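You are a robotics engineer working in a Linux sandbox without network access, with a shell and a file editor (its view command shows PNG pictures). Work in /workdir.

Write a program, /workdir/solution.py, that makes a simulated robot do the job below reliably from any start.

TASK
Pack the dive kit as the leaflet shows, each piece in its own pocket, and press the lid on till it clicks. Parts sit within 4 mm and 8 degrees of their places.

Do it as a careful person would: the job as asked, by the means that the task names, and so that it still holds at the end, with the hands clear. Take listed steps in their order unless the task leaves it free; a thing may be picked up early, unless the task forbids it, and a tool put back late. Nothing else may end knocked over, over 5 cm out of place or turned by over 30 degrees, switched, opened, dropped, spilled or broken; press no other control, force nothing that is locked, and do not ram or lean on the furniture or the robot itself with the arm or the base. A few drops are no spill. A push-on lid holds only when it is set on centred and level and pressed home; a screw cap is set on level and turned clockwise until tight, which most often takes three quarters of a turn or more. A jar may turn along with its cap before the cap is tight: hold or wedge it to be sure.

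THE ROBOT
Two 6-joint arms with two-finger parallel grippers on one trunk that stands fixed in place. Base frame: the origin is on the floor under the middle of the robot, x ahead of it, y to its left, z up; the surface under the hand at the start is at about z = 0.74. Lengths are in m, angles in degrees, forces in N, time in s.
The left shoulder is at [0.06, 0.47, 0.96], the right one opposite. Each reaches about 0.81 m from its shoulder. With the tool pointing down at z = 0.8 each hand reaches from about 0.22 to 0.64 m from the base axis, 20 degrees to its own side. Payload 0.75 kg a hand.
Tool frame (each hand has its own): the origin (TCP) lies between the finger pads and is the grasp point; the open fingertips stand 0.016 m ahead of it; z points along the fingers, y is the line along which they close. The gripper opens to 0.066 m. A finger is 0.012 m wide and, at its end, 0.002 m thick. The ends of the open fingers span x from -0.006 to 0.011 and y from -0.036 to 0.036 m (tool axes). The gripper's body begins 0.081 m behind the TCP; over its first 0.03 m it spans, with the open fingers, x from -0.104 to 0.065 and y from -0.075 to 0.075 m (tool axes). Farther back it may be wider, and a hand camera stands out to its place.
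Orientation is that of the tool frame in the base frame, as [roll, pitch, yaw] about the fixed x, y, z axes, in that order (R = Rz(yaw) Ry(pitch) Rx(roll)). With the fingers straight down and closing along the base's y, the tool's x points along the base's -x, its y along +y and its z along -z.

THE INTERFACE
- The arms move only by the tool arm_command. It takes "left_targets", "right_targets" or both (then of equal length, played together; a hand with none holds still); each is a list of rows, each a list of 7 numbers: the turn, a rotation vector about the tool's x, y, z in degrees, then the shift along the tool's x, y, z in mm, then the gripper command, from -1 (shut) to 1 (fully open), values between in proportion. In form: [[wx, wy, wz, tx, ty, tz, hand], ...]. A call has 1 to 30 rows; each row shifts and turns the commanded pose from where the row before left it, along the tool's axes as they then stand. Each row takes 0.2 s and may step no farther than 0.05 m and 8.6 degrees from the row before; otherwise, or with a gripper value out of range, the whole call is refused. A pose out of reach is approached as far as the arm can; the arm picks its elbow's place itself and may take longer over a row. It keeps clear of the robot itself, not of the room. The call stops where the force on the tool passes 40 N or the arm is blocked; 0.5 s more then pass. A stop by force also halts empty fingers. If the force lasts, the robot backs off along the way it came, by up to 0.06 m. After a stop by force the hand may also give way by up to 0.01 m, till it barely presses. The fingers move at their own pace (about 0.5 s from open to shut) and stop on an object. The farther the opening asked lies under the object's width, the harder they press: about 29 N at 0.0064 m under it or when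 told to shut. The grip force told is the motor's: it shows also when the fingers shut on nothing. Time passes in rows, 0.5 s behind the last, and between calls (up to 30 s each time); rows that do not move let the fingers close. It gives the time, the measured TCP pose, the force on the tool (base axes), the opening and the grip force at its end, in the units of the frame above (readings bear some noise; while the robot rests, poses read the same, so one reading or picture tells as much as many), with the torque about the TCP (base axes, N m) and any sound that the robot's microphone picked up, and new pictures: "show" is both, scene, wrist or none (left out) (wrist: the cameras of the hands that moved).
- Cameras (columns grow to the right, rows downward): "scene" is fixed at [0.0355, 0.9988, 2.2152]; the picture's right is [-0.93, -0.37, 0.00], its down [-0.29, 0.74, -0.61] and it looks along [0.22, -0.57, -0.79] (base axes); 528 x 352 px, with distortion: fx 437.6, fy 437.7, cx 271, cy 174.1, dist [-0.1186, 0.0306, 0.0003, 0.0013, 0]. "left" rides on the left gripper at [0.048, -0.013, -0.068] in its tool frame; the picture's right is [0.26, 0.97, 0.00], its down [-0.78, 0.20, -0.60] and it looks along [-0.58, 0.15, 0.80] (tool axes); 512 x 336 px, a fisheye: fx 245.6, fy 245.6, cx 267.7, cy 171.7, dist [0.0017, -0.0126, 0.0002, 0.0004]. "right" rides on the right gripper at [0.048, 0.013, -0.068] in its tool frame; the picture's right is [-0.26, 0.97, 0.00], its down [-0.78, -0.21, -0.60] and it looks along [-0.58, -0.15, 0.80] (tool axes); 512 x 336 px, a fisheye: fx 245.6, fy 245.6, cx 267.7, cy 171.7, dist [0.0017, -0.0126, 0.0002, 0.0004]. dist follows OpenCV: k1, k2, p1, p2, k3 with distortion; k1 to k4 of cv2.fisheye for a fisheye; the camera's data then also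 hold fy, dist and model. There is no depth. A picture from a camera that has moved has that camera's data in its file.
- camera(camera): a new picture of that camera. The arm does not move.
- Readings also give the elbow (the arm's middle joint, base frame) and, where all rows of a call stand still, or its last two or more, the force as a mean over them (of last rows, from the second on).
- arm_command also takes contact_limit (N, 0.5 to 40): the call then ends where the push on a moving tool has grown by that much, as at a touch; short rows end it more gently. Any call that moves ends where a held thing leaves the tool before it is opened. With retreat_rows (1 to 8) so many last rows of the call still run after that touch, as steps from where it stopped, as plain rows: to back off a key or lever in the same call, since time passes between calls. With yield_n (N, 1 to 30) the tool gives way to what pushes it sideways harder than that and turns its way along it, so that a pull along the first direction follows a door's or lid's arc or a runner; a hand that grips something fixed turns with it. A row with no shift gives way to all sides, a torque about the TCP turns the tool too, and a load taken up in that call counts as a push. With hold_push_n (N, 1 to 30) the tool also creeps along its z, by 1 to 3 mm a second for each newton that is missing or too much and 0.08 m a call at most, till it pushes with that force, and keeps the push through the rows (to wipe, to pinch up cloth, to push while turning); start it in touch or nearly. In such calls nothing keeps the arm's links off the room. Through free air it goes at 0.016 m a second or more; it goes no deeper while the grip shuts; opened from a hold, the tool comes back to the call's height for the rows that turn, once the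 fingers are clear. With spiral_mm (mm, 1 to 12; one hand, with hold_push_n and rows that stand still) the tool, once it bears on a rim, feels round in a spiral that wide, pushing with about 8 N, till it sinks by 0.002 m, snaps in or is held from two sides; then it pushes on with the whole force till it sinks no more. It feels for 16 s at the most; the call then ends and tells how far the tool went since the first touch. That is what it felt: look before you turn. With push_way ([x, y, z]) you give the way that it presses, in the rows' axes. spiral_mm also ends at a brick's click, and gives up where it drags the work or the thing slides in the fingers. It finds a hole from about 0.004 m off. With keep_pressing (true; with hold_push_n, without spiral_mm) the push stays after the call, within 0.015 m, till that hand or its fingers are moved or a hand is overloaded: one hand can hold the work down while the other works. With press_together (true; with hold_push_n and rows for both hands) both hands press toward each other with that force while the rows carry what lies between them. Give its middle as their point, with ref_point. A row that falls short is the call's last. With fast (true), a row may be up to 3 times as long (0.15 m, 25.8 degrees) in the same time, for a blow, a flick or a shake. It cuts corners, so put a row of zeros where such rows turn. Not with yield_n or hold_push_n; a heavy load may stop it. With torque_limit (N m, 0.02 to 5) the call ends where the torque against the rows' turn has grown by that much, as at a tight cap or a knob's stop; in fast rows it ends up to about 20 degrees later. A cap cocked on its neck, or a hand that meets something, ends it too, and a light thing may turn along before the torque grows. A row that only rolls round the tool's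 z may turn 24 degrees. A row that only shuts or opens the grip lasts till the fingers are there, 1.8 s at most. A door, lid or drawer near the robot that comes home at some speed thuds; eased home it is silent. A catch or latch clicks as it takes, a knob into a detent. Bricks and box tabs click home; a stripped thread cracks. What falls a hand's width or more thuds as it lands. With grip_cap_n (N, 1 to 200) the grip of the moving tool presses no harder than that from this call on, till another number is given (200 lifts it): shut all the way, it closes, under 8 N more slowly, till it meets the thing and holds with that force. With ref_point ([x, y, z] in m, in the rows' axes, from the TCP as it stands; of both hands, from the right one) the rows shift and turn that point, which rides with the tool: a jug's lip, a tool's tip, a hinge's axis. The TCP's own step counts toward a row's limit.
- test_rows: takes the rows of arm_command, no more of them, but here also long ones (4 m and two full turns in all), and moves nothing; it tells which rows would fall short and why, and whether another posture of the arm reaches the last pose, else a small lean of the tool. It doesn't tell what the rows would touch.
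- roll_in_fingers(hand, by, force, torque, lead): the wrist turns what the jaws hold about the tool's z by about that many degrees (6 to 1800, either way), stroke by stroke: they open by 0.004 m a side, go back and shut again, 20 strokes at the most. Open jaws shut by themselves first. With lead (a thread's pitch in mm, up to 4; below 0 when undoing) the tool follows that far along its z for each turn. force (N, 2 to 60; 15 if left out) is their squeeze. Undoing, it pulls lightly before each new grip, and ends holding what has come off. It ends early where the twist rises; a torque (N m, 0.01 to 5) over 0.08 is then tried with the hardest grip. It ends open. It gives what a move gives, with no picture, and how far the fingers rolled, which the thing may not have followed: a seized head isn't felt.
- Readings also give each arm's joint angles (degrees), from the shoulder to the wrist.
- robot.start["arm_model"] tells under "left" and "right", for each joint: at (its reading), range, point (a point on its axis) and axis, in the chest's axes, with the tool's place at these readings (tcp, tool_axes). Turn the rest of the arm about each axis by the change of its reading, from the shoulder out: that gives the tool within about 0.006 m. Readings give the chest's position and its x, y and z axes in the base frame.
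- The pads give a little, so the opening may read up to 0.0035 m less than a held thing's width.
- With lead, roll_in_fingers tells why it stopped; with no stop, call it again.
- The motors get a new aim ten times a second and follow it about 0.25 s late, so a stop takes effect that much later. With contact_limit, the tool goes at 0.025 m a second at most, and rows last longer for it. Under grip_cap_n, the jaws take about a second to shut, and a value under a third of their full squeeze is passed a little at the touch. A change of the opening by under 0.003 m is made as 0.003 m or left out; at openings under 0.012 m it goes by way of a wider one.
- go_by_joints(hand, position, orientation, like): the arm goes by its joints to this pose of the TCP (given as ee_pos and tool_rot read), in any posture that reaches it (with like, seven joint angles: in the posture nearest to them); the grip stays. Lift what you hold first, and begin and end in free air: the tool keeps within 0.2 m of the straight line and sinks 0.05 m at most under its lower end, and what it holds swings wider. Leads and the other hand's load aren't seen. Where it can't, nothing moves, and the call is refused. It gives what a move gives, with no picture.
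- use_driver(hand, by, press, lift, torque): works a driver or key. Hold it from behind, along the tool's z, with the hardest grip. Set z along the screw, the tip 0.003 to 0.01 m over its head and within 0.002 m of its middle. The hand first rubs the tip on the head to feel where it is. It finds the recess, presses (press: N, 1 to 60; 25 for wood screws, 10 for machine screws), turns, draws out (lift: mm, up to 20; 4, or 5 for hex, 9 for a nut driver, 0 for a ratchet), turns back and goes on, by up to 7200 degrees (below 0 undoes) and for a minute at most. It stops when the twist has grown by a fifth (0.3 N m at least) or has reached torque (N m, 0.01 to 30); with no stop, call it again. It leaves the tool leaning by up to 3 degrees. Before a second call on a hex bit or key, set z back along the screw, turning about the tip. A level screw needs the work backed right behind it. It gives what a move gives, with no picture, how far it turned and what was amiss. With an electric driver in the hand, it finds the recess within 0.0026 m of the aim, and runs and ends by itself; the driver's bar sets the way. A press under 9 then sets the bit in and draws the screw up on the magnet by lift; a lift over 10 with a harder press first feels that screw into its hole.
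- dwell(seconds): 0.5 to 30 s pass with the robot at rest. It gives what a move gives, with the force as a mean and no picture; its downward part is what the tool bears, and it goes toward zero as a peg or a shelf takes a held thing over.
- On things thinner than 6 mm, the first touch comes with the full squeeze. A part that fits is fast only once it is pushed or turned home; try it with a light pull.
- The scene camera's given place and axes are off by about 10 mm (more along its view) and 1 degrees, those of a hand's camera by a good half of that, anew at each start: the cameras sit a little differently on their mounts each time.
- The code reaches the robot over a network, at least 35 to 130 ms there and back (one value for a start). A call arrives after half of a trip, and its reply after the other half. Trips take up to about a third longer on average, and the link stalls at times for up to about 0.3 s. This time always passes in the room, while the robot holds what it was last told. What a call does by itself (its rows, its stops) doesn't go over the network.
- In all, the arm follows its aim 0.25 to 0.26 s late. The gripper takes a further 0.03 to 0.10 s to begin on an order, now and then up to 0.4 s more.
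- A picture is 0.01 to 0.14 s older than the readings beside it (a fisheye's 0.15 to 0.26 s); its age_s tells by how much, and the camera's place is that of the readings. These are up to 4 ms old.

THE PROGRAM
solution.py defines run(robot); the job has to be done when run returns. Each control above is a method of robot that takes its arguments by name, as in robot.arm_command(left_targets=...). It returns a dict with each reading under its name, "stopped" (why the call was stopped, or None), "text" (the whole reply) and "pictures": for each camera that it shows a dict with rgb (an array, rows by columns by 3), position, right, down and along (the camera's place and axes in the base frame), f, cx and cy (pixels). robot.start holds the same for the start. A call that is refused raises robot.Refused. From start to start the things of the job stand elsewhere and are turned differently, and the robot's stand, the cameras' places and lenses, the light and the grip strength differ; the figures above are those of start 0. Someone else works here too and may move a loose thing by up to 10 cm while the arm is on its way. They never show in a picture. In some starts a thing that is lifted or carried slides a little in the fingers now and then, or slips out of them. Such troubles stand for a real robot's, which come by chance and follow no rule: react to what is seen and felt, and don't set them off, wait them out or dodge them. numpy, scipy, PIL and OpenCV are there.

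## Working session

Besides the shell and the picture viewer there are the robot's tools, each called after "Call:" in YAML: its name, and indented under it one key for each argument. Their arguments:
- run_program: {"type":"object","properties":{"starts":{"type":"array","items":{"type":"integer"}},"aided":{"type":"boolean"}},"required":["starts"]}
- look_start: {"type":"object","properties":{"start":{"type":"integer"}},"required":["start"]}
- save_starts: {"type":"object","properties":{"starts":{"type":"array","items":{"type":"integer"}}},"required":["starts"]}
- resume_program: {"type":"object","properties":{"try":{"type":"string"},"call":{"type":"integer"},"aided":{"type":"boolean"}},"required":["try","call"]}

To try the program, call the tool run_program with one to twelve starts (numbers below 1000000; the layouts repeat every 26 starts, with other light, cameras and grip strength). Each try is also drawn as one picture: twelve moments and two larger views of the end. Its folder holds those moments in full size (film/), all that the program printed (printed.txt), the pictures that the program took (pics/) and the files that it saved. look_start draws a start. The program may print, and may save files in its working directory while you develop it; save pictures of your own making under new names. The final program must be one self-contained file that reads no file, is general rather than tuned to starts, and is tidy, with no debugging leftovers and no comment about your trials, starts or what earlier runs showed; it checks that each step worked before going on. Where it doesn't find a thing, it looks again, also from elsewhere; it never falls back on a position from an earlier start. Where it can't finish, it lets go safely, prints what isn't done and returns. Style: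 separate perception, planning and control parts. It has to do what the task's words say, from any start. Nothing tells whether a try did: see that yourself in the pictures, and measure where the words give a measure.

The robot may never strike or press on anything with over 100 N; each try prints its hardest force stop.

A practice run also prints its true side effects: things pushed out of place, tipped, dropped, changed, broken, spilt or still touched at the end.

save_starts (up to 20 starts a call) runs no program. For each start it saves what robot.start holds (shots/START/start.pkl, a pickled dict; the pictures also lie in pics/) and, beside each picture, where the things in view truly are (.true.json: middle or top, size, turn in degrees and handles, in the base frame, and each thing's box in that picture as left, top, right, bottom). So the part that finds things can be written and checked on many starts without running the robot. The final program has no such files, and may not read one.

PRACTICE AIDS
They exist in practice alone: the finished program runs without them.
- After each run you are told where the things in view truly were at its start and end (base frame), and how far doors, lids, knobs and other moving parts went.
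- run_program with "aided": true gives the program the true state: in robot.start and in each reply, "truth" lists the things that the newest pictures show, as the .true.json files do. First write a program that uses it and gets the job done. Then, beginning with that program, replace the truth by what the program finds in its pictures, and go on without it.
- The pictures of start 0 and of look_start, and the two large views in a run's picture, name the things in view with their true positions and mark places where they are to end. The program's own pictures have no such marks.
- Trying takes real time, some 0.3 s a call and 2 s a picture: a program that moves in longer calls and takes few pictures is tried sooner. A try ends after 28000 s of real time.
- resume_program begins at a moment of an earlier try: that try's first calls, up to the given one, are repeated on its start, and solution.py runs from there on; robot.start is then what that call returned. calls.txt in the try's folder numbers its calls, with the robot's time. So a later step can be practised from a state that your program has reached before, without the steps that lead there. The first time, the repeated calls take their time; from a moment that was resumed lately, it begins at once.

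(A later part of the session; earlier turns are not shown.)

```bash
cd /workdir && cat src/30_vision.py src/34_calibration.py
```

```text
# ======================================================================
# Perception: pictures and the fitting of shapes to their edges
# ======================================================================

HUES = {YELLOW: (48, 16), GREEN: (148, 28), BLUE: (220, 18), RED: (357, 12),
        PURPLE: (280, 28), ORANGE: (27, 12)}


def tone_match(colour, tone):
    """How well colours, relative to the grey of the work board, fit a tone: 0 to 1."""
    high, low = colour.max(-1), colour.min(-1)
    saturation = (high - low) / (high + 0.08)
    if tone == DARK:
        return ramp(high, 0.72, 0.5) * ramp(high - low, 0.3, 0.18)
    if tone == WHITE:
        return ramp(low, 0.5, 0.85) * ramp(saturation, 0.26, 0.16)
    if tone == SILVER:
        return ramp(low, 0.35, 0.6) * ramp(saturation, 0.3, 0.2)
    if tone == ANY:
        return np.full(high.shape, 0.5)
    red, green, blue = np.moveaxis(colour, -1, 0)
    hue = np.degrees(np.arctan2(np.sqrt(3) * (green - blue), 2 * red - green - blue))
    centre, width = HUES[tone]
    vivid = ramp(saturation, 0.42, 0.55) if tone == BLUE else ramp(saturation, 0.25, 0.45)
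    return ramp(np.abs(wrap(hue - centre)), 1.4 * width, 0.8 * width) * vivid


def tones_match(colour, tones):
    """tone_match with one tone for each row of colours."""
    result = np.empty(colour.shape[:-1])
    for tone in np.unique(tones):
        result[tones == tone] = tone_match(colour[tones == tone], tone)
    return result


class Lens:
    """A hand camera's fisheye projection."""

    def __init__(self, picture):
        self.focal = np.array([picture['f'], picture['fy']])
        self.centre = np.array([picture['cx'], picture['cy']])
        self.distortion = np.array(picture['dist'])
        height, width = picture['rgb'].shape[:2]
        self.size = np.array([width, height])
        self.grid = self.rays(np.dstack(np.meshgrid(np.arange(width), np.arange(height))))
        lit = (picture['rgb'].max(2) > 8).astype(np.uint8)
        radius = norm(self.grid[..., :2])
        rim = np.quantile(radius[lit > 0], 0.997)
        self.field = cv2.erode((radius < rim).astype(np.uint8), np.ones((7, 7)), borderValue=0) > 0

    def stretch(self, angle):
        return 1 + np.polyval(np.append(self.distortion[::-1], 0), angle * angle)

    def pixels(self, points):
        side = norm(points[..., :2]) + 1e-9
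        angle = np.arctan2(side, points[..., 2])
        scale = angle * self.stretch(angle) / side
        return self.centre + self.focal * points[..., :2] * scale[..., None]

    def rays(self, pixels):
        flat = (pixels - self.centre) / self.focal
        bent = angle = norm(flat) + 1e-9
        for _ in range(6):
            angle = bent / self.stretch(angle)
        return np.concatenate([flat * (np.sin(angle) / bent)[..., None],
                               np.cos(angle)[..., None]], -1)

    def cover(self, shape, placed, margin):
        """The pixels that a shape, at a pose in the camera's frame, covers."""
        covered = np.zeros(self.size[::-1], np.uint8)
        into_shape = inverse(placed)
        far = carry(into_shape, self.grid[1::3, 1::3].reshape(-1, 3) * 1000.0)
        coarse = shape.blocks(into_shape[:3, 3], far, 0.0).reshape(self.grid[1::3, 1::3].shape[:2])
        coarse = np.kron(coarse, np.ones((3, 3), np.uint8))[:self.size[1], :self.size[0]]
        covered[:coarse.shape[0], :coarse.shape[1]] = coarse
        return cv2.dilate(covered, cv2.getStructuringElement(cv2.MORPH_ELLIPSE, (2 * margin + 1,) * 2)) > 0


class View:
    """One picture with the camera's pose, the joint readings and the usable pixels."""

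    def __init__(self, rgb, lens, camera, clear, joints=None):
        self.lens, self.camera, self.joints = lens, camera, joints
        self.clear = clear & lens.field
        self.colour = rgb / self.neutral_grey(rgb)

    def neutral_grey(self, rgb):
        """The commonest pale, unsaturated colour, as a reference for exposure and colour cast."""
        colours = rgb[::3, ::3][self.clear[::3, ::3]].astype(np.float32)
        high = colours.max(1)
        pale = (high - colours.min(1) < 0.17 * high) & (high > 0.6 * np.quantile(high, 0.8))
        return np.median(colours[pale] if pale.sum() > 300 else colours, 0) + 1.0

    def pixels(self, points):
        return self.lens.pixels(carry(inverse(self.camera), points))

    def usable(self, pixels):
        column, row = np.moveaxis(np.clip(pixels.round().astype(int), 0, self.lens.size - 1), -1, 0)
        return self.clear[row, column]

    def sample(self, pixels):
        grid = np.atleast_2d(pixels).astype(np.float32).reshape(len(pixels), -1, 2)
        values = cv2.remap(self.colour, grid, None, cv2.INTER_LINEAR)
        return values.reshape(pixels.shape[:-1] + (3,))

    def on_level(self, pixels, height):
        rays = self.lens.rays(pixels) @ self.camera[:3, :3].T
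        eye = self.camera[:3, 3]
        return eye + rays * ((height - eye[2]) / np.minimum(rays[..., 2], -1e-3))[..., None]


def hidden(view, points, others):
    """Which points the others, pairs of a body and its pose, hide from the camera."""
    eye = view.camera[:3, 3]
    result = np.zeros(len(points), bool)
    for body, placed in others:
        near = norm(np.cross(unit(points - eye), placed[:3, 3] - eye)) < body.extent + 2
        if near.any():
            into_body = inverse(placed)
            result[near] |= body.blocks(carry(into_body, eye), carry(into_body, points[near]), 0.0)
    return result


def visible_contour(view, shape, placed, others=()):
    contour = shape.contour(carry(inverse(placed), view.camera[:3, 3]))
    points = carry(placed, contour.point)
    return contour[view.usable(view.pixels(points)) & ~hidden(view, points, others)]


@dataclass
class Matches:
    """Contour points, each with the plane through the camera in which its edge was seen."""
    point: np.ndarray
    plane: np.ndarray
    weight: np.ndarray
    certain: np.ndarray
    expected: int

    def residuals(self, view, placed):
        """Distances from the seen edges in pixels, and their change with a nudge of the pose."""
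        points = carry(placed, self.point)
        sight = points - view.camera[:3, 3]
        slope = self.plane @ view.camera[:3, :3].T * (view.lens.focal[0] / norm(sight))[:, None]
        turning = np.radians(np.cross(points - placed[:3, 3], slope))
        return dot(sight, slope), np.hstack([slope, turning])


def match_edges(view, shape, placed, reach, others=()):
    """Look for each contour point's edge within reach pixels across it."""
    contour = visible_contour(view, shape, placed, others)
    if reach > 3:
        contour = contour[contour.certain]
    if not len(contour.point):
        return Matches(contour.point, contour.point, np.zeros(0), contour.certain, 0)
    seen_from = inverse(view.camera) @ placed
    points = carry(seen_from, contour.point)
    pixel_size = norm(points)[:, None] / view.lens.focal[0]
    outward = contour.outward @ seen_from[:3, :3].T * pixel_size
    tangent = contour.tangent @ seen_from[:3, :3].T * pixel_size
    centre = view.lens.pixels(points)
    across = view.lens.pixels(points + outward) - centre
    along = unit(view.lens.pixels(points + tangent) - centre)
    steps = np.arange(-reach - 1.5, reach + 1.51, 0.5)
    line = centre[:, None] + across[:, None] * steps[:, None]
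    profile = view.sample(line[:, :, None] + along[:, None, None] * np.arange(-1, 2)[:, None]).mean(2)
    contrast = norm(profile[:, 2:] - profile[:, :-2])
    peak, before, after = contrast[:, 2:-2], contrast[:, 1:-3], contrast[:, 3:-1]
    fitting = tones_match(profile, contour.tone)
    toned = fitting[:, :-6] * (1 - 0.6 * fitting[:, 6:])
    toned[~contour.certain | (contour.tone == ANY)] = 0.5
    strength = ramp(peak, 0.02, 0.2) ** 0.5 * (0.1 + toned) * ((peak >= before) & (peak > after))
    strength *= view.usable(line[:, 3:-3])
    best = (strength * np.exp(-(steps[3:-3] / reach) ** 2)).argmax(1)
    peak, before, after, strength = (values[np.arange(len(best)), best]
                                     for values in (peak, before, after, strength))
    offset = steps[3:-3][best] + 0.25 * (before - after) / np.minimum(before - 2 * peak + after, -1e-6)
    plane = unit(np.cross(tangent, points + outward * offset[:, None]))
    found = strength > 0.1
    weight = ramp(strength, 0.0, 0.5) * np.where(contour.certain, 1.0, 0.4)
    return Matches(contour.point[found], plane[found], weight[found], contour.certain[found],
                   int(contour.certain.sum()))


@dataclass
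class Fit:
    pose: np.ndarray
    information: np.ndarray     # what the pictures alone tell about a nudge of the pose
    agreeing: float             # contour points that lie on a fitting edge
    expected: int

    @property
    def quality(self):
        return self.agreeing / (self.expected + 4.0)


LOOSE = spread(15, 15, 15, 15, 15, 15)


def adjust(matches, placed, reach, prior, anchor):
    """The pose that best suits pairs of matches and their view; stray edges count ever less."""
    weight = np.concatenate([match.weight for match, _ in matches])
    for scale in (0.6 * reach, 0.4 * reach, 0.25 * reach):
        residual, slope = map(np.concatenate, zip(*(
            match.residuals(view, placed) for match, view in matches)))
        trusted = slope.T * (weight / (1 + (residual / scale) ** 2))
        information = trusted @ slope
        step = -np.linalg.solve(information + prior,
                                trusted @ residual + prior @ twist_between(anchor, placed))
        placed = nudge(placed, step)
    close = ramp(np.abs(residual + slope @ step), 1.3, 0.7) * ramp(weight, 0.2, 0.5)
    certain = np.concatenate([match.certain for match, _ in matches])
    return Fit(placed, information, close[certain].sum(), sum(match.expected for match, _ in matches))


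def fit_shape(shape, guess, views, reaches=(8, 5, 3, 2, 2), prior=LOOSE, others=(), anchor=None):
    """Move a shape until its contours lie on the edges in the views; prior ties it to anchor."""
    placed, anchor = guess, guess if anchor is None else anchor
    for reach in reaches:
        matches = [(match_edges(view, shape, placed, reach, others), view) for view in views]
        fit = adjust(matches, placed, reach, prior, anchor)
        placed = fit.pose
    return fit


def score_poses(shape, candidates, shifts, views, width, others=()):
    """Share of the contour that has a fitting edge within width mm, for each pose and shift."""
    agreeing, expected = np.zeros((2, len(candidates), len(shifts)))
    for view, (index, placed) in itertools.product(views, enumerate(candidates)):
        contour = shape.contour(carry(inverse(placed), view.camera[:3, 3]))
        contour = contour[contour.certain]
        contour = contour[::len(contour.point) // 70 + 1]
        if not len(contour.point):
            continue
        points = carry(placed, contour.point)[:, None] + shifts
        across = (contour.outward @ placed[:3, :3].T * width)[:, None]
        pixels = view.pixels(np.stack([points - across, points + across], 1))
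        seen = view.usable(pixels).all(1) & ~hidden(view, points[:, len(shifts) // 2], others)[:, None]
        colour = view.sample(pixels)
        fitting = tones_match(colour, contour.tone)
        edge = ramp(norm(colour[:, 0] - colour[:, 1]), 0.05, 0.35)
        agreeing[index] += (seen * edge * fitting[:, 0] * (1 - 0.5 * fitting[:, 1])).sum(0)
        expected[index] += seen.sum(0)
    return agreeing / (expected + 12.0)


def level_shifts(reach, step):
    steps = np.arange(-int(reach / step), int(reach / step) + 1) * step
    return at_height(np.dstack(np.meshgrid(steps, steps)).reshape(-1, 2), 0)


def best_guesses(shape, candidates, shifts, views, width, count, others=()):
    """The most promising of the shifted candidates, as pairs of score and pose."""
    scores = score_poses(shape, candidates, shifts, views, width, others)
    order = np.argsort(-scores.max(1))[:count]
    return [(scores[index].max(), pose(shifts[scores[index].argmax()]) @ candidates[index])
            for index in order]


# ======================================================================
# Perception: finding the case and calibrating the arms on it
# ======================================================================

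def find_mount(lens, nominal, pictures):
    """The camera's pose in the tool frame, from pictures of the fingers at known openings."""
    everywhere = np.ones(lens.size[::-1], bool)
    seen = [(View(rgb, lens, np.eye(4), everywhere), fingertips(opening)) for rgb, opening in pictures]
    anchor = tool = inverse(nominal)
    prior = spread(5, 5, 5, 0.7, 0.7, 0.7)
    for reach in (30, 20, 12, 8, 5, 3, 2):
        matches = [(match_edges(view, shape, tool, reach), view) for view, shape in seen]
        fit = adjust(matches, tool, reach, prior, anchor)
        tool = fit.pose
    return inverse(tool), fit.quality


def find_case(view):
    """Search a view for a dark rectangle in an orange rim, and fit the case to it."""
    cell, centre = 5.0, view.camera[:3, 3] * (1, 1, 0) + (0, 0, FOAM_TOP)
    grid = centre + level_shifts(500, cell)
    pixels = view.pixels(grid).reshape(2 * (int(np.sqrt(len(grid))),) + (2,))
    colour, usable = view.sample(pixels), view.usable(pixels)
    orange, dark = (np.float32(tone_match(colour, tone) * usable) for tone in (ORANGE, DARK))
    near = level_shifts(200, cell).reshape(81, 81, 3)
    guesses = []
    for yaw in range(0, 180, 10):
        outside = (np.abs(near @ about(Z_AXIS, yaw)[:3, :3]) - CASE.high)[..., :2].max(-1)
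        ring, inside = np.exp(-(outside / 15) ** 2), 0.2 * (outside < -15)
        score = cv2.filter2D(orange, -1, ring - 3 * inside) + cv2.filter2D(dark, -1, inside)
        guesses.append((score.max(), pose(grid[score.argmax()], (0, 0, yaw))))
    guesses.sort(key=lambda guess: -guess[0])
    return max((acquire_case(view, guess @ about(Z_AXIS, turn))
                for _, guess in guesses[:3] for turn in (0, 180)), key=lambda fit: fit.quality)


def acquire_case(view, guess):
    """Fit the case in a view whose camera pose may be some degrees off."""
    fit = fit_shape(CASE, guess, [view])
    if fit.quality < 0.8:
        candidates = [nudge(guess, (0, 0, rise, 0, 0, turn))
                      for rise in (-16, 0, 16) for turn in (-6, -3, 0, 3, 6)]
        for _, start in best_guesses(CASE, candidates, level_shifts(40, 4), [view], 4, 4):
            fit = max(fit, fit_shape(CASE, start, [view], (10, 8, 6, 4, 3, 2, 2)),
                      key=lambda other: other.quality)
    return fit


class Sighting:
    """Where a hand's camera saw the case at given joint readings."""

    ARM_SCATTER = np.diag(np.square([0.3, 0.3, 0.3, 0.08, 0.08, 0.08]))

    def __init__(self, view, fit):
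        self.joints = view.joints
        self.seen = inverse(view.camera) @ fit.pose
        covariance = np.linalg.inv(fit.information + LOOSE) + self.ARM_SCATTER
        self.whiten = np.linalg.inv(np.linalg.cholesky(covariance))


ERROR_SIZES = np.array([3.0] * 6 + [6.0] * 3 + [0.5] * 3 + [1.5] * 3 + [0.5] * 3)


def set_errors(kinematics, errors):
    """Joint zero offsets, then the twists of the arm's stand and of the hand on its wrist."""
    shoulder = pose(kinematics.shoulder)
    kinematics.offsets = errors[:6]
    kinematics.stand = nudge(shoulder, errors[6:12]) @ inverse(shoulder)
    kinematics.flange = nudge(np.eye(4), errors[12:])


def calibrate(arms, case, case_is_free):
    """Fit each arm's errors so that all its sightings put the case at one level pose.

    Returns that pose and how far the sightings stay from it, in standard deviations.
    """
    def place(values):
        x, y, yaw = values[:3] * case_is_free
        return nudge(case, (x, y, 0, 0, 0, yaw))

    def misfits(values):
        result = []
        for arm, errors in zip(arms, values[3:].reshape(len(arms), -1)):
            set_errors(arm.kinematics, errors)
            joints, seen, whiten = (np.array([getattr(sighting, name) for sighting in arm.sightings])
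                                    for name in ('joints', 'seen', 'whiten'))
            twists = twist_between(place(values), arm.kinematics.tool(joints) @ arm.mount @ seen)
            result.append(np.einsum('nij,nj->ni', whiten, twists))
        return np.concatenate(result)

    sizes = np.concatenate([(100.0, 100.0, 20.0), np.tile(ERROR_SIZES, len(arms))])
    values = least_squares(lambda values: np.append(misfits(values), values / sizes),
                           np.zeros(len(sizes)), x_scale=sizes, loss='soft_l1', f_scale=2.0).x
    return place(values), norm(misfits(values)) / np.sqrt(6)
```

```bash
cd /workdir && cat src/40_motion.py src/44_grasping.py
```

```text
# ======================================================================
# Planning: clearance, routes and viewpoints
# ======================================================================

POINTING_DOWN = frame(-X_AXIS, Y_AXIS)


def clearance(tools, balls, obstacles, enough=60.0):
    """For each tool pose, the least distance between the balls and the obstacles."""
    centres, radii = balls
    points = carry(tools, centres)
    low, high = points.min((0, 1)), points.max((0, 1))
    result = np.full(len(tools), enough)
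    for body, placed in obstacles:
        origin = placed[:3, 3]
        if norm(origin - np.clip(origin, low, high)) < body.extent + radii.max() + enough:
            distance = body.distance((points - origin) @ placed[:3, :3]) - radii
            result = np.minimum(result, distance.min(1))
    return result


def joint_line(kinematics, start, end):
    """Joint values from start (left out) to end, a row's length apart."""
    distance, angle = gap(kinematics.tool(start), kinematics.tool(end))
    count = int(max(distance / 30, angle / 6, np.abs(end - start).max() / 7)) + 1
    return np.linspace(start, end, count + 1)[1:]


def tool_line(kinematics, start, end, step=8.0):
    """Joint values that take the tool along a straight line from start (left out) to end."""
    twist = twist_between(start, end)
    count = int(max(norm(twist[:3]) / step, norm(twist[3:]) / 4)) + 1
    return kinematics.joints(nudge(start, np.outer(np.arange(1, count + 1) / count, twist)))


DETOURS = sorted((np.array([waist, -lift, fold, 0, 0, 0]) for waist in (0, -6, 6, -12, 12)
                  for lift, fold in ((0, 0), (3, 0), (6, 0), (10, 0), (15, 0), (16, 14), (26, 22))),
                 key=lambda detour: np.abs(detour).sum())


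def plan_route(kinematics, start, end, balls, obstacles, wanted=25.0):
    """A path in joint space that bends up and aside just enough to keep its distance."""
    line = joint_line(kinematics, start, end)
    if len(line) < 3:
        return line
    share = np.arange(1, len(line) + 1) / len(line)
    bulge = ramp(np.minimum(share, 1 - share), 0, max(0.25, 1.5 / len(line)))
    at_ends = clearance(kinematics.tool(np.array([start, end])), balls, obstacles)
    needed = np.minimum(wanted, np.interp(share, (0, 1), at_ends) - 3 + wanted * bulge)
    best, best_spare = line, -np.inf
    for detour in DETOURS:
        path = line + np.outer(bulge, detour)
        if kinematics.margin(path[:-1]).min() < min(0, kinematics.margin(start)):
            continue
        spare = (clearance(kinematics.tool(path), balls, obstacles) - needed).min()
        if spare > best_spare:
            best, best_spare = path, spare
        if spare >= 0:
            break
    return best


def tool_orientations(tilts=(15, 30, 45)):
    leans = [np.eye(4)] + [about(Z_AXIS, way) @ about(Y_AXIS, -tilt) @ about(Z_AXIS, -way)
                           for tilt in tilts for way in range(0, 360, 45)]
    return np.array([lean @ about(Z_AXIS, yaw) @ POINTING_DOWN
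                     for lean in leans for yaw in range(0, 360, 20)])


ORIENTATIONS = tool_orientations()


def viewpoints(arm, target, distance, obstacles, room=45.0, angle=18.0):
    """Joint values from which the camera has the target at a distance, just ahead of the fingertips.

    The angle is measured from the tool's axis towards the fingers. Also returns the sight lines.
    """
    sight = about(Y_AXIS, -angle)[:3, 2]
    tools = ORIENTATIONS.copy()
    tools[:, :3, 3] = target - tools[:, :3, :3] @ (arm.mount[:3, 3] + distance * sight)
    joints = arm.kinematics.joints(tools)
    sights = tools[:, :3, :3] @ sight
    good = (arm.kinematics.margin(joints) > 6) & (np.abs(joints[:, 3]) < 80) & (sights[:, 2] < -0.5)
    if good.any():
        good[good] = clearance(tools[good], gripper_balls(FULL_OPENING), obstacles, room + 1) > room
    return joints[good], sights[good]


def most_varied(features, count, first=0):
    """Indices of rows that lie as far from each other as may be."""
    chosen = [first]
    while len(chosen) < min(count, len(features)):
        chosen.append(np.min([norm(features - features[index]) for index in chosen], 0).argmax())
    return chosen


# ======================================================================
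# Planning: grasps, and regrasps by way of the work board
# ======================================================================

LIFT = 35.0             # a hand comes and goes straight from this far above its grasp
FINGER_ROOM = 8.0       # the fingers open by this much more than the part's width


@dataclass
class Grasps:
    """Poses of the tool in a part's frame, with the widths held and how poor the holds are."""
    tool: np.ndarray
    width: np.ndarray
    cost: np.ndarray

    def __getitem__(self, chosen):
        return Grasps(*(values[chosen] for values in vars(self).values()))

    def __len__(self):
        return len(self.cost)


def opening_for(width):
    return min(width + FINGER_ROOM, FULL_OPENING)


def hand_clearance(tools, widths, obstacles, enough=12.0):
    """clearance for hands that are open for grasps of various widths."""
    result = np.empty(len(tools))
    for width in np.unique(widths):
        chosen = np.flatnonzero(widths == width)
        for some in np.array_split(chosen, len(chosen) // 500 + 1):
            result[some] = clearance(tools[some], gripper_balls(opening_for(width)), obstacles, enough)
    return result


def tip_places(low, high):
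    """Where along one side of a grip the fingertips may go."""
    middle, half = (low + high) / 2, (high - low) / 2
    places = [half - inset for inset in (4.5, 7, 10, 14) if inset < half - 1 and half < 25]
    places = places or [offset for offset in (10, 20) if offset < half - 7]
    return middle + np.array([0.0, *places, *np.negative(places)])


def grasps_at(grip):
    low, high = np.array(grip.low, float), np.array(grip.high, float)
    across = np.eye(3)[grip.axis]
    tips = np.array(list(itertools.product(*(
        [(low[axis] + high[axis]) / 2] if axis == grip.axis else tip_places(low[axis], high[axis])
        for axis in range(3)))))
    flat = across == 0
    inset = np.minimum(tips - low, high - tips)[:, flat].min(1)
    lever = norm((tips * flat)[:, :2])
    tools, costs = [], []
    for angle in range(0, 360, 5):
        facing = about(across, angle) @ frame(np.roll(across, 1), across)
        way = facing[:3, 2][flat]
        depth = ((np.where(way > 0, low[flat], high[flat]) - tips[:, flat]) / -(way + 1e-9)).__abs__().min(1)
        chosen = depth < 20
        for roll in (0, 180):
            tools.append(pose(tips[chosen]) @ facing @ about(Z_AXIS, roll) @ pose(-TIP))
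            costs.append((2 * ramp(depth, 14, 3) ** 2 + ramp(inset, 8, 3) + 0.06 * lever)[chosen])
    costs = np.concatenate(costs) + grip.cost
    return Grasps(np.concatenate(tools), np.full(len(costs), (high - low)[grip.axis]), costs)


def grasps_of(kind):
    """All grasps in which nothing of the hand but the fingers' ends meets the part."""
    grasps = Grasps(*map(np.concatenate, zip(*(vars(grasps_at(grip)).values() for grip in kind.grips))))
    return grasps[hand_clearance(grasps.tool, grasps.width, [(kind.shape, np.eye(4))]) > 1.5]


def posture_cost(kinematics, tools):
    """How awkward it is for an arm to work at the tool poses; infinite where it cannot."""
    joints = kinematics.joints(tools)
    margin = kinematics.margin(joints)
    good = (margin > 1.0) & (np.abs(joints[:, 3]) < 110) & (tools[:, 2, 2] < -0.4)
    good[good] = kinematics.margin(kinematics.joints(raised(tools[good], LIFT))) > 0
    cost = (2 * ramp(margin, 10, 0) ** 2 + ramp(joints[:, 2], 50, 20) + ramp(joints[:, 4], 30, 10)
            + ramp(np.abs(joints[:, 3]), 50, 110) + (1 + tools[:, 2, 2]))
    return np.where(good, cost, np.inf)


def crowding_cost(room):
    return np.where(room > 1.0, 2.5 * ramp(room, 5, 1) ** 2 + 0.5 * ramp(room, 12, 4), np.inf)


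def outline_balls(shape):
    """Balls that stand for a part in collision checks."""
    points = np.vstack([solid.edges(14).point for solid in shape.solids]
                       + [solid.corners for solid in shape.solids])
    radii = np.concatenate([solid.edges(14).radius for solid in shape.solids]
                           + [np.full(len(solid.corners), solid.radius) for solid in shape.solids])
    return points, radii


class Transfer:
    """Plans how a part gets to its goal: directly, or by being put down and taken anew.

    The goal is a stack of acceptable poses of the part, each with a cost.
    """

    REGRASP = 7.0
    LEANS = np.array([0, 6, -6, 12, -12, 20, -20])
    SPOTS = [(x, -146) for x in (-70, -30, 0, 30, 60, 90, 130, 180, 250)] + [(200, -100), (310, -100)]
    LID_SPOTS = [(x, y) for x in (-270, -330) for y in (-90, -30)]

    def __init__(self, kind, goals, goal_costs, arms, case, obstacles):
        self.kind, self.arms, self.obstacles = kind, arms, obstacles
        self.goals, self.goal_costs = goals, goal_costs
        self.grasps = grasps_of(kind)
        self.finish = [self.at_poses(arm, goals, goal_costs, self.grasps)[0] for arm in arms]
        self.sites, self.site_rests = self.free_sites(case)
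        self.site_costs = np.where(self.site_rests < kind.usual_rests, 0.0, 3.0) + self.REGRASP
        self.to_go = self.onward(self.finish)
        self.widenings = 0

    def free_sites(self, case):
        """Poses in which the part can lie on the board clear of everything, and their rests."""
        sites, rests = [], []
        others = [(body, placed) for body, placed in self.obstacles if body not in (TABLE, BOARD)]
        for index, rest in enumerate(self.kind.rests):
            period = 360 / self.kind.folds if abs(rest[2, 2]) > 0.9 else 360
            turned = about(Z_AXIS, np.arange(0, period, 15)) @ rest
            height = BOARD_TOP - FOAM_TOP - self.kind.shape.bottom(rest)
            spots = self.LID_SPOTS if self.kind is LID else self.SPOTS
            poses = np.concatenate([case @ pose((x, y, height)) @ turned for x, y in spots])
            free = poses[clearance(poses, outline_balls(self.kind.shape), others, 12.0) > 8.0]
            sites.append(free)
            rests.append(np.full(len(free), index))
        return np.concatenate(sites), np.concatenate(rests)

    def at_poses(self, arm, poses, costs, grasps):
        """For each grasp, the least cost of having the part at one of the poses, and which one."""
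        tools = (poses[:, None] @ grasps.tool).reshape(-1, 4, 4)
        total = np.full(len(tools), np.inf)
        downward = tools[:, 2, 2] < -0.4
        total[downward] = posture_cost(arm.kinematics, tools[downward])
        total = total.reshape(len(poses), -1) + costs[:, None]
        tools = tools.reshape(len(poses), -1, 4, 4)
        return self.least_clear(total, lambda rows, columns: (tools[rows, columns], grasps.width[columns]))

    def least_clear(self, costs, hands, rounds=5):
        """Least cost and its row for each column, checking only the likely rows for collisions."""
        best, best_rows = np.full(costs.shape[1], np.inf), np.zeros(costs.shape[1], int)
        for _ in range(rounds if costs.size else 0):
            columns = np.flatnonzero(costs.min(0) < best)
            rows = costs[:, columns].argmin(0)
            total = costs[rows, columns] + crowding_cost(hand_clearance(*hands(rows, columns), self.obstacles))
            costs[rows, columns] = np.inf
            better = total < best[columns]
            best[columns[better]], best_rows[columns[better]] = total[better], rows[better]
        return best, best_rows

    def at_sites(self, arm, grasps):
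        """Posture costs and twins for all sites (rows) and grasps (columns)."""
        costs = np.full((len(self.sites), len(grasps)), np.inf, np.float32)
        twins = np.zeros(costs.shape, np.int8)
        for rest in np.unique(self.site_rests):
            rows = np.flatnonzero(self.site_rests == rest)
            for index, twin in enumerate(self.kind.twins):
                tools = self.sites[rows[0]] @ twin @ grasps.tool
                columns = np.flatnonzero((tools[:, 2, 2] < -0.4) & (np.abs(tools[:, 2, 1]) < 0.25))
                room = hand_clearance(tools[columns], grasps.width[columns],
                                      [(TABLE, pose((0, 0, FOAM_TOP + BOARD_TOP - TABLE_TOP)))])
                columns = columns[room > 1.0]
                tools = (self.sites[rows, None] @ (twin @ grasps.tool[columns])).reshape(-1, 4, 4)
                cost = posture_cost(arm.kinematics, tools) + 8 * np.abs(tools[:, 2, 1])
                block = np.ix_(rows, columns)
                cost = cost.reshape(len(rows), len(columns))
                twins[block] = np.where(cost < costs[block], index, twins[block])
                costs[block] = np.minimum(cost, costs[block])
        return costs, twins

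    def site_hands(self, grasps, twins, sites, chosen):
        poses = self.sites[sites] @ self.kind.twins[twins[sites, chosen]]
        return poses @ grasps.tool[chosen], grasps.width[chosen]

    def onward(self, holding):
        """Cost to go from lying at each site, given that from each arm's each grasp."""
        result = np.full(len(self.sites), np.inf)
        for arm, onward in zip(self.arms, holding):
            useful = np.isfinite(onward)
            grasps = self.grasps[useful]
            costs, twins = self.at_sites(arm, grasps)
            result = np.minimum(result, self.least_clear(
                (costs + grasps.cost + onward[useful]).T,
                lambda chosen, sites: self.site_hands(grasps, twins, sites, chosen))[0])
        return result + self.site_costs

    def by_sites(self, arm, grasps):
        """For each grasp, the cost to go by way of its best site, and the part's pose there."""
        costs, twins = self.at_sites(arm, grasps)
        best, sites = self.least_clear(costs + self.to_go[:, None],
                                       lambda sites, chosen: self.site_hands(grasps, twins, sites, chosen))
        return best, self.sites[sites] @ self.kind.twins[twins[sites, np.arange(len(grasps))]]

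    def widen(self):
        """Allow for one more regrasp; False once that has been done often enough."""
        self.widenings += 1
        if self.widenings > 3 or not np.isfinite(self.to_go).any():
            return False
        some = np.arange(len(self.grasps))[self.grasps.cost < np.quantile(self.grasps.cost, 0.6)]
        holding = [np.full(len(self.grasps), np.inf) for _ in self.arms]
        for arm, costs in zip(self.arms, holding):
            costs[some] = self.by_sites(arm, self.grasps[some])[0]
        self.to_go = np.minimum(self.to_go, self.onward(holding))
        return True

    def first_grasp(self, placed, shunned=()):
        """The best way to take the part where it lies, as cost, arm, tool pose and width."""
        best = (np.inf, None, None, None)
        for lean in self.LEANS:
            penalty = 0.4 * abs(lean)
            if best[0] < penalty + self.REGRASP:
                break
            leaned = Grasps(self.grasps.tool @ pose(TIP) @ about(X_AXIS, lean) @ pose(-TIP),
                            self.grasps.width, self.grasps.cost + penalty)
            poses = placed @ self.kind.twins
            for arm, finish in zip(self.arms, self.finish):
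                costs, twins = self.at_poses(arm, poses, np.zeros(len(poses)), leaned)
                tools = poses[twins] @ leaned.tool
                costs += leaned.cost + 3 * np.abs(tools[:, 2, 1])
                for tool in shunned:
                    costs += 4 * ramp(gap(tool, tools)[1], 25, 5)
                chosen = np.flatnonzero(np.isfinite(costs))
                if len(chosen):
                    costs = costs[chosen] + np.minimum(finish[chosen], self.by_sites(arm, self.grasps[chosen])[0])
                    index = chosen[costs.argmin()]
                    if costs.min() < best[0]:
                        best = (costs.min(), arm, tools[index], leaned.width[index])
        if best[1] is None and self.widen():
            return self.first_grasp(placed, shunned)
        return best

    def next_place(self, arm, tool, width):
        """Where to put the part from a grasp: cost, its pose and whether that is a goal."""
        held = Grasps(tool[None], np.array([width]), np.zeros(1))
        direct, goal = self.at_poses(arm, self.goals, self.goal_costs, held)
        indirect, site = self.by_sites(arm, held)
        if not np.isfinite([direct, indirect]).any() and self.widen():
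            return self.next_place(arm, tool, width)
        return (direct[0], self.goals[goal[0]], True) if direct <= indirect else (indirect[0], site[0], False)


def release_poses(kind, seat):
    """Poses from which a part that is let go slides into its seat, and their costs."""
    poses, costs = [], []
    depth = FOAM_TOP - kind.shape.bottom(seat)
    tilts = [(X_AXIS, 0)]
    if kind.shape.size[1] > 42:
        tilts += [(X_AXIS, tilt) for tilt in (-10, -7, -4, 4, 7, 10)]
    for drop, (axis, tilt) in itertools.product((2, 5, 8), tilts):
        if drop < depth - 5:
            low = pose((0, 0, kind.shape.low[2]))
            tilted = seat @ low @ about(axis, tilt) @ inverse(low)
            tilted = raised(tilted, kind.shape.bottom(seat) + drop - kind.shape.bottom(tilted))
            poses.append(tilted @ kind.twins)
            costs += [0.2 * (drop - 2) + 0.3 * abs(tilt)] * kind.folds
    return np.concatenate(poses), np.array(costs)
```

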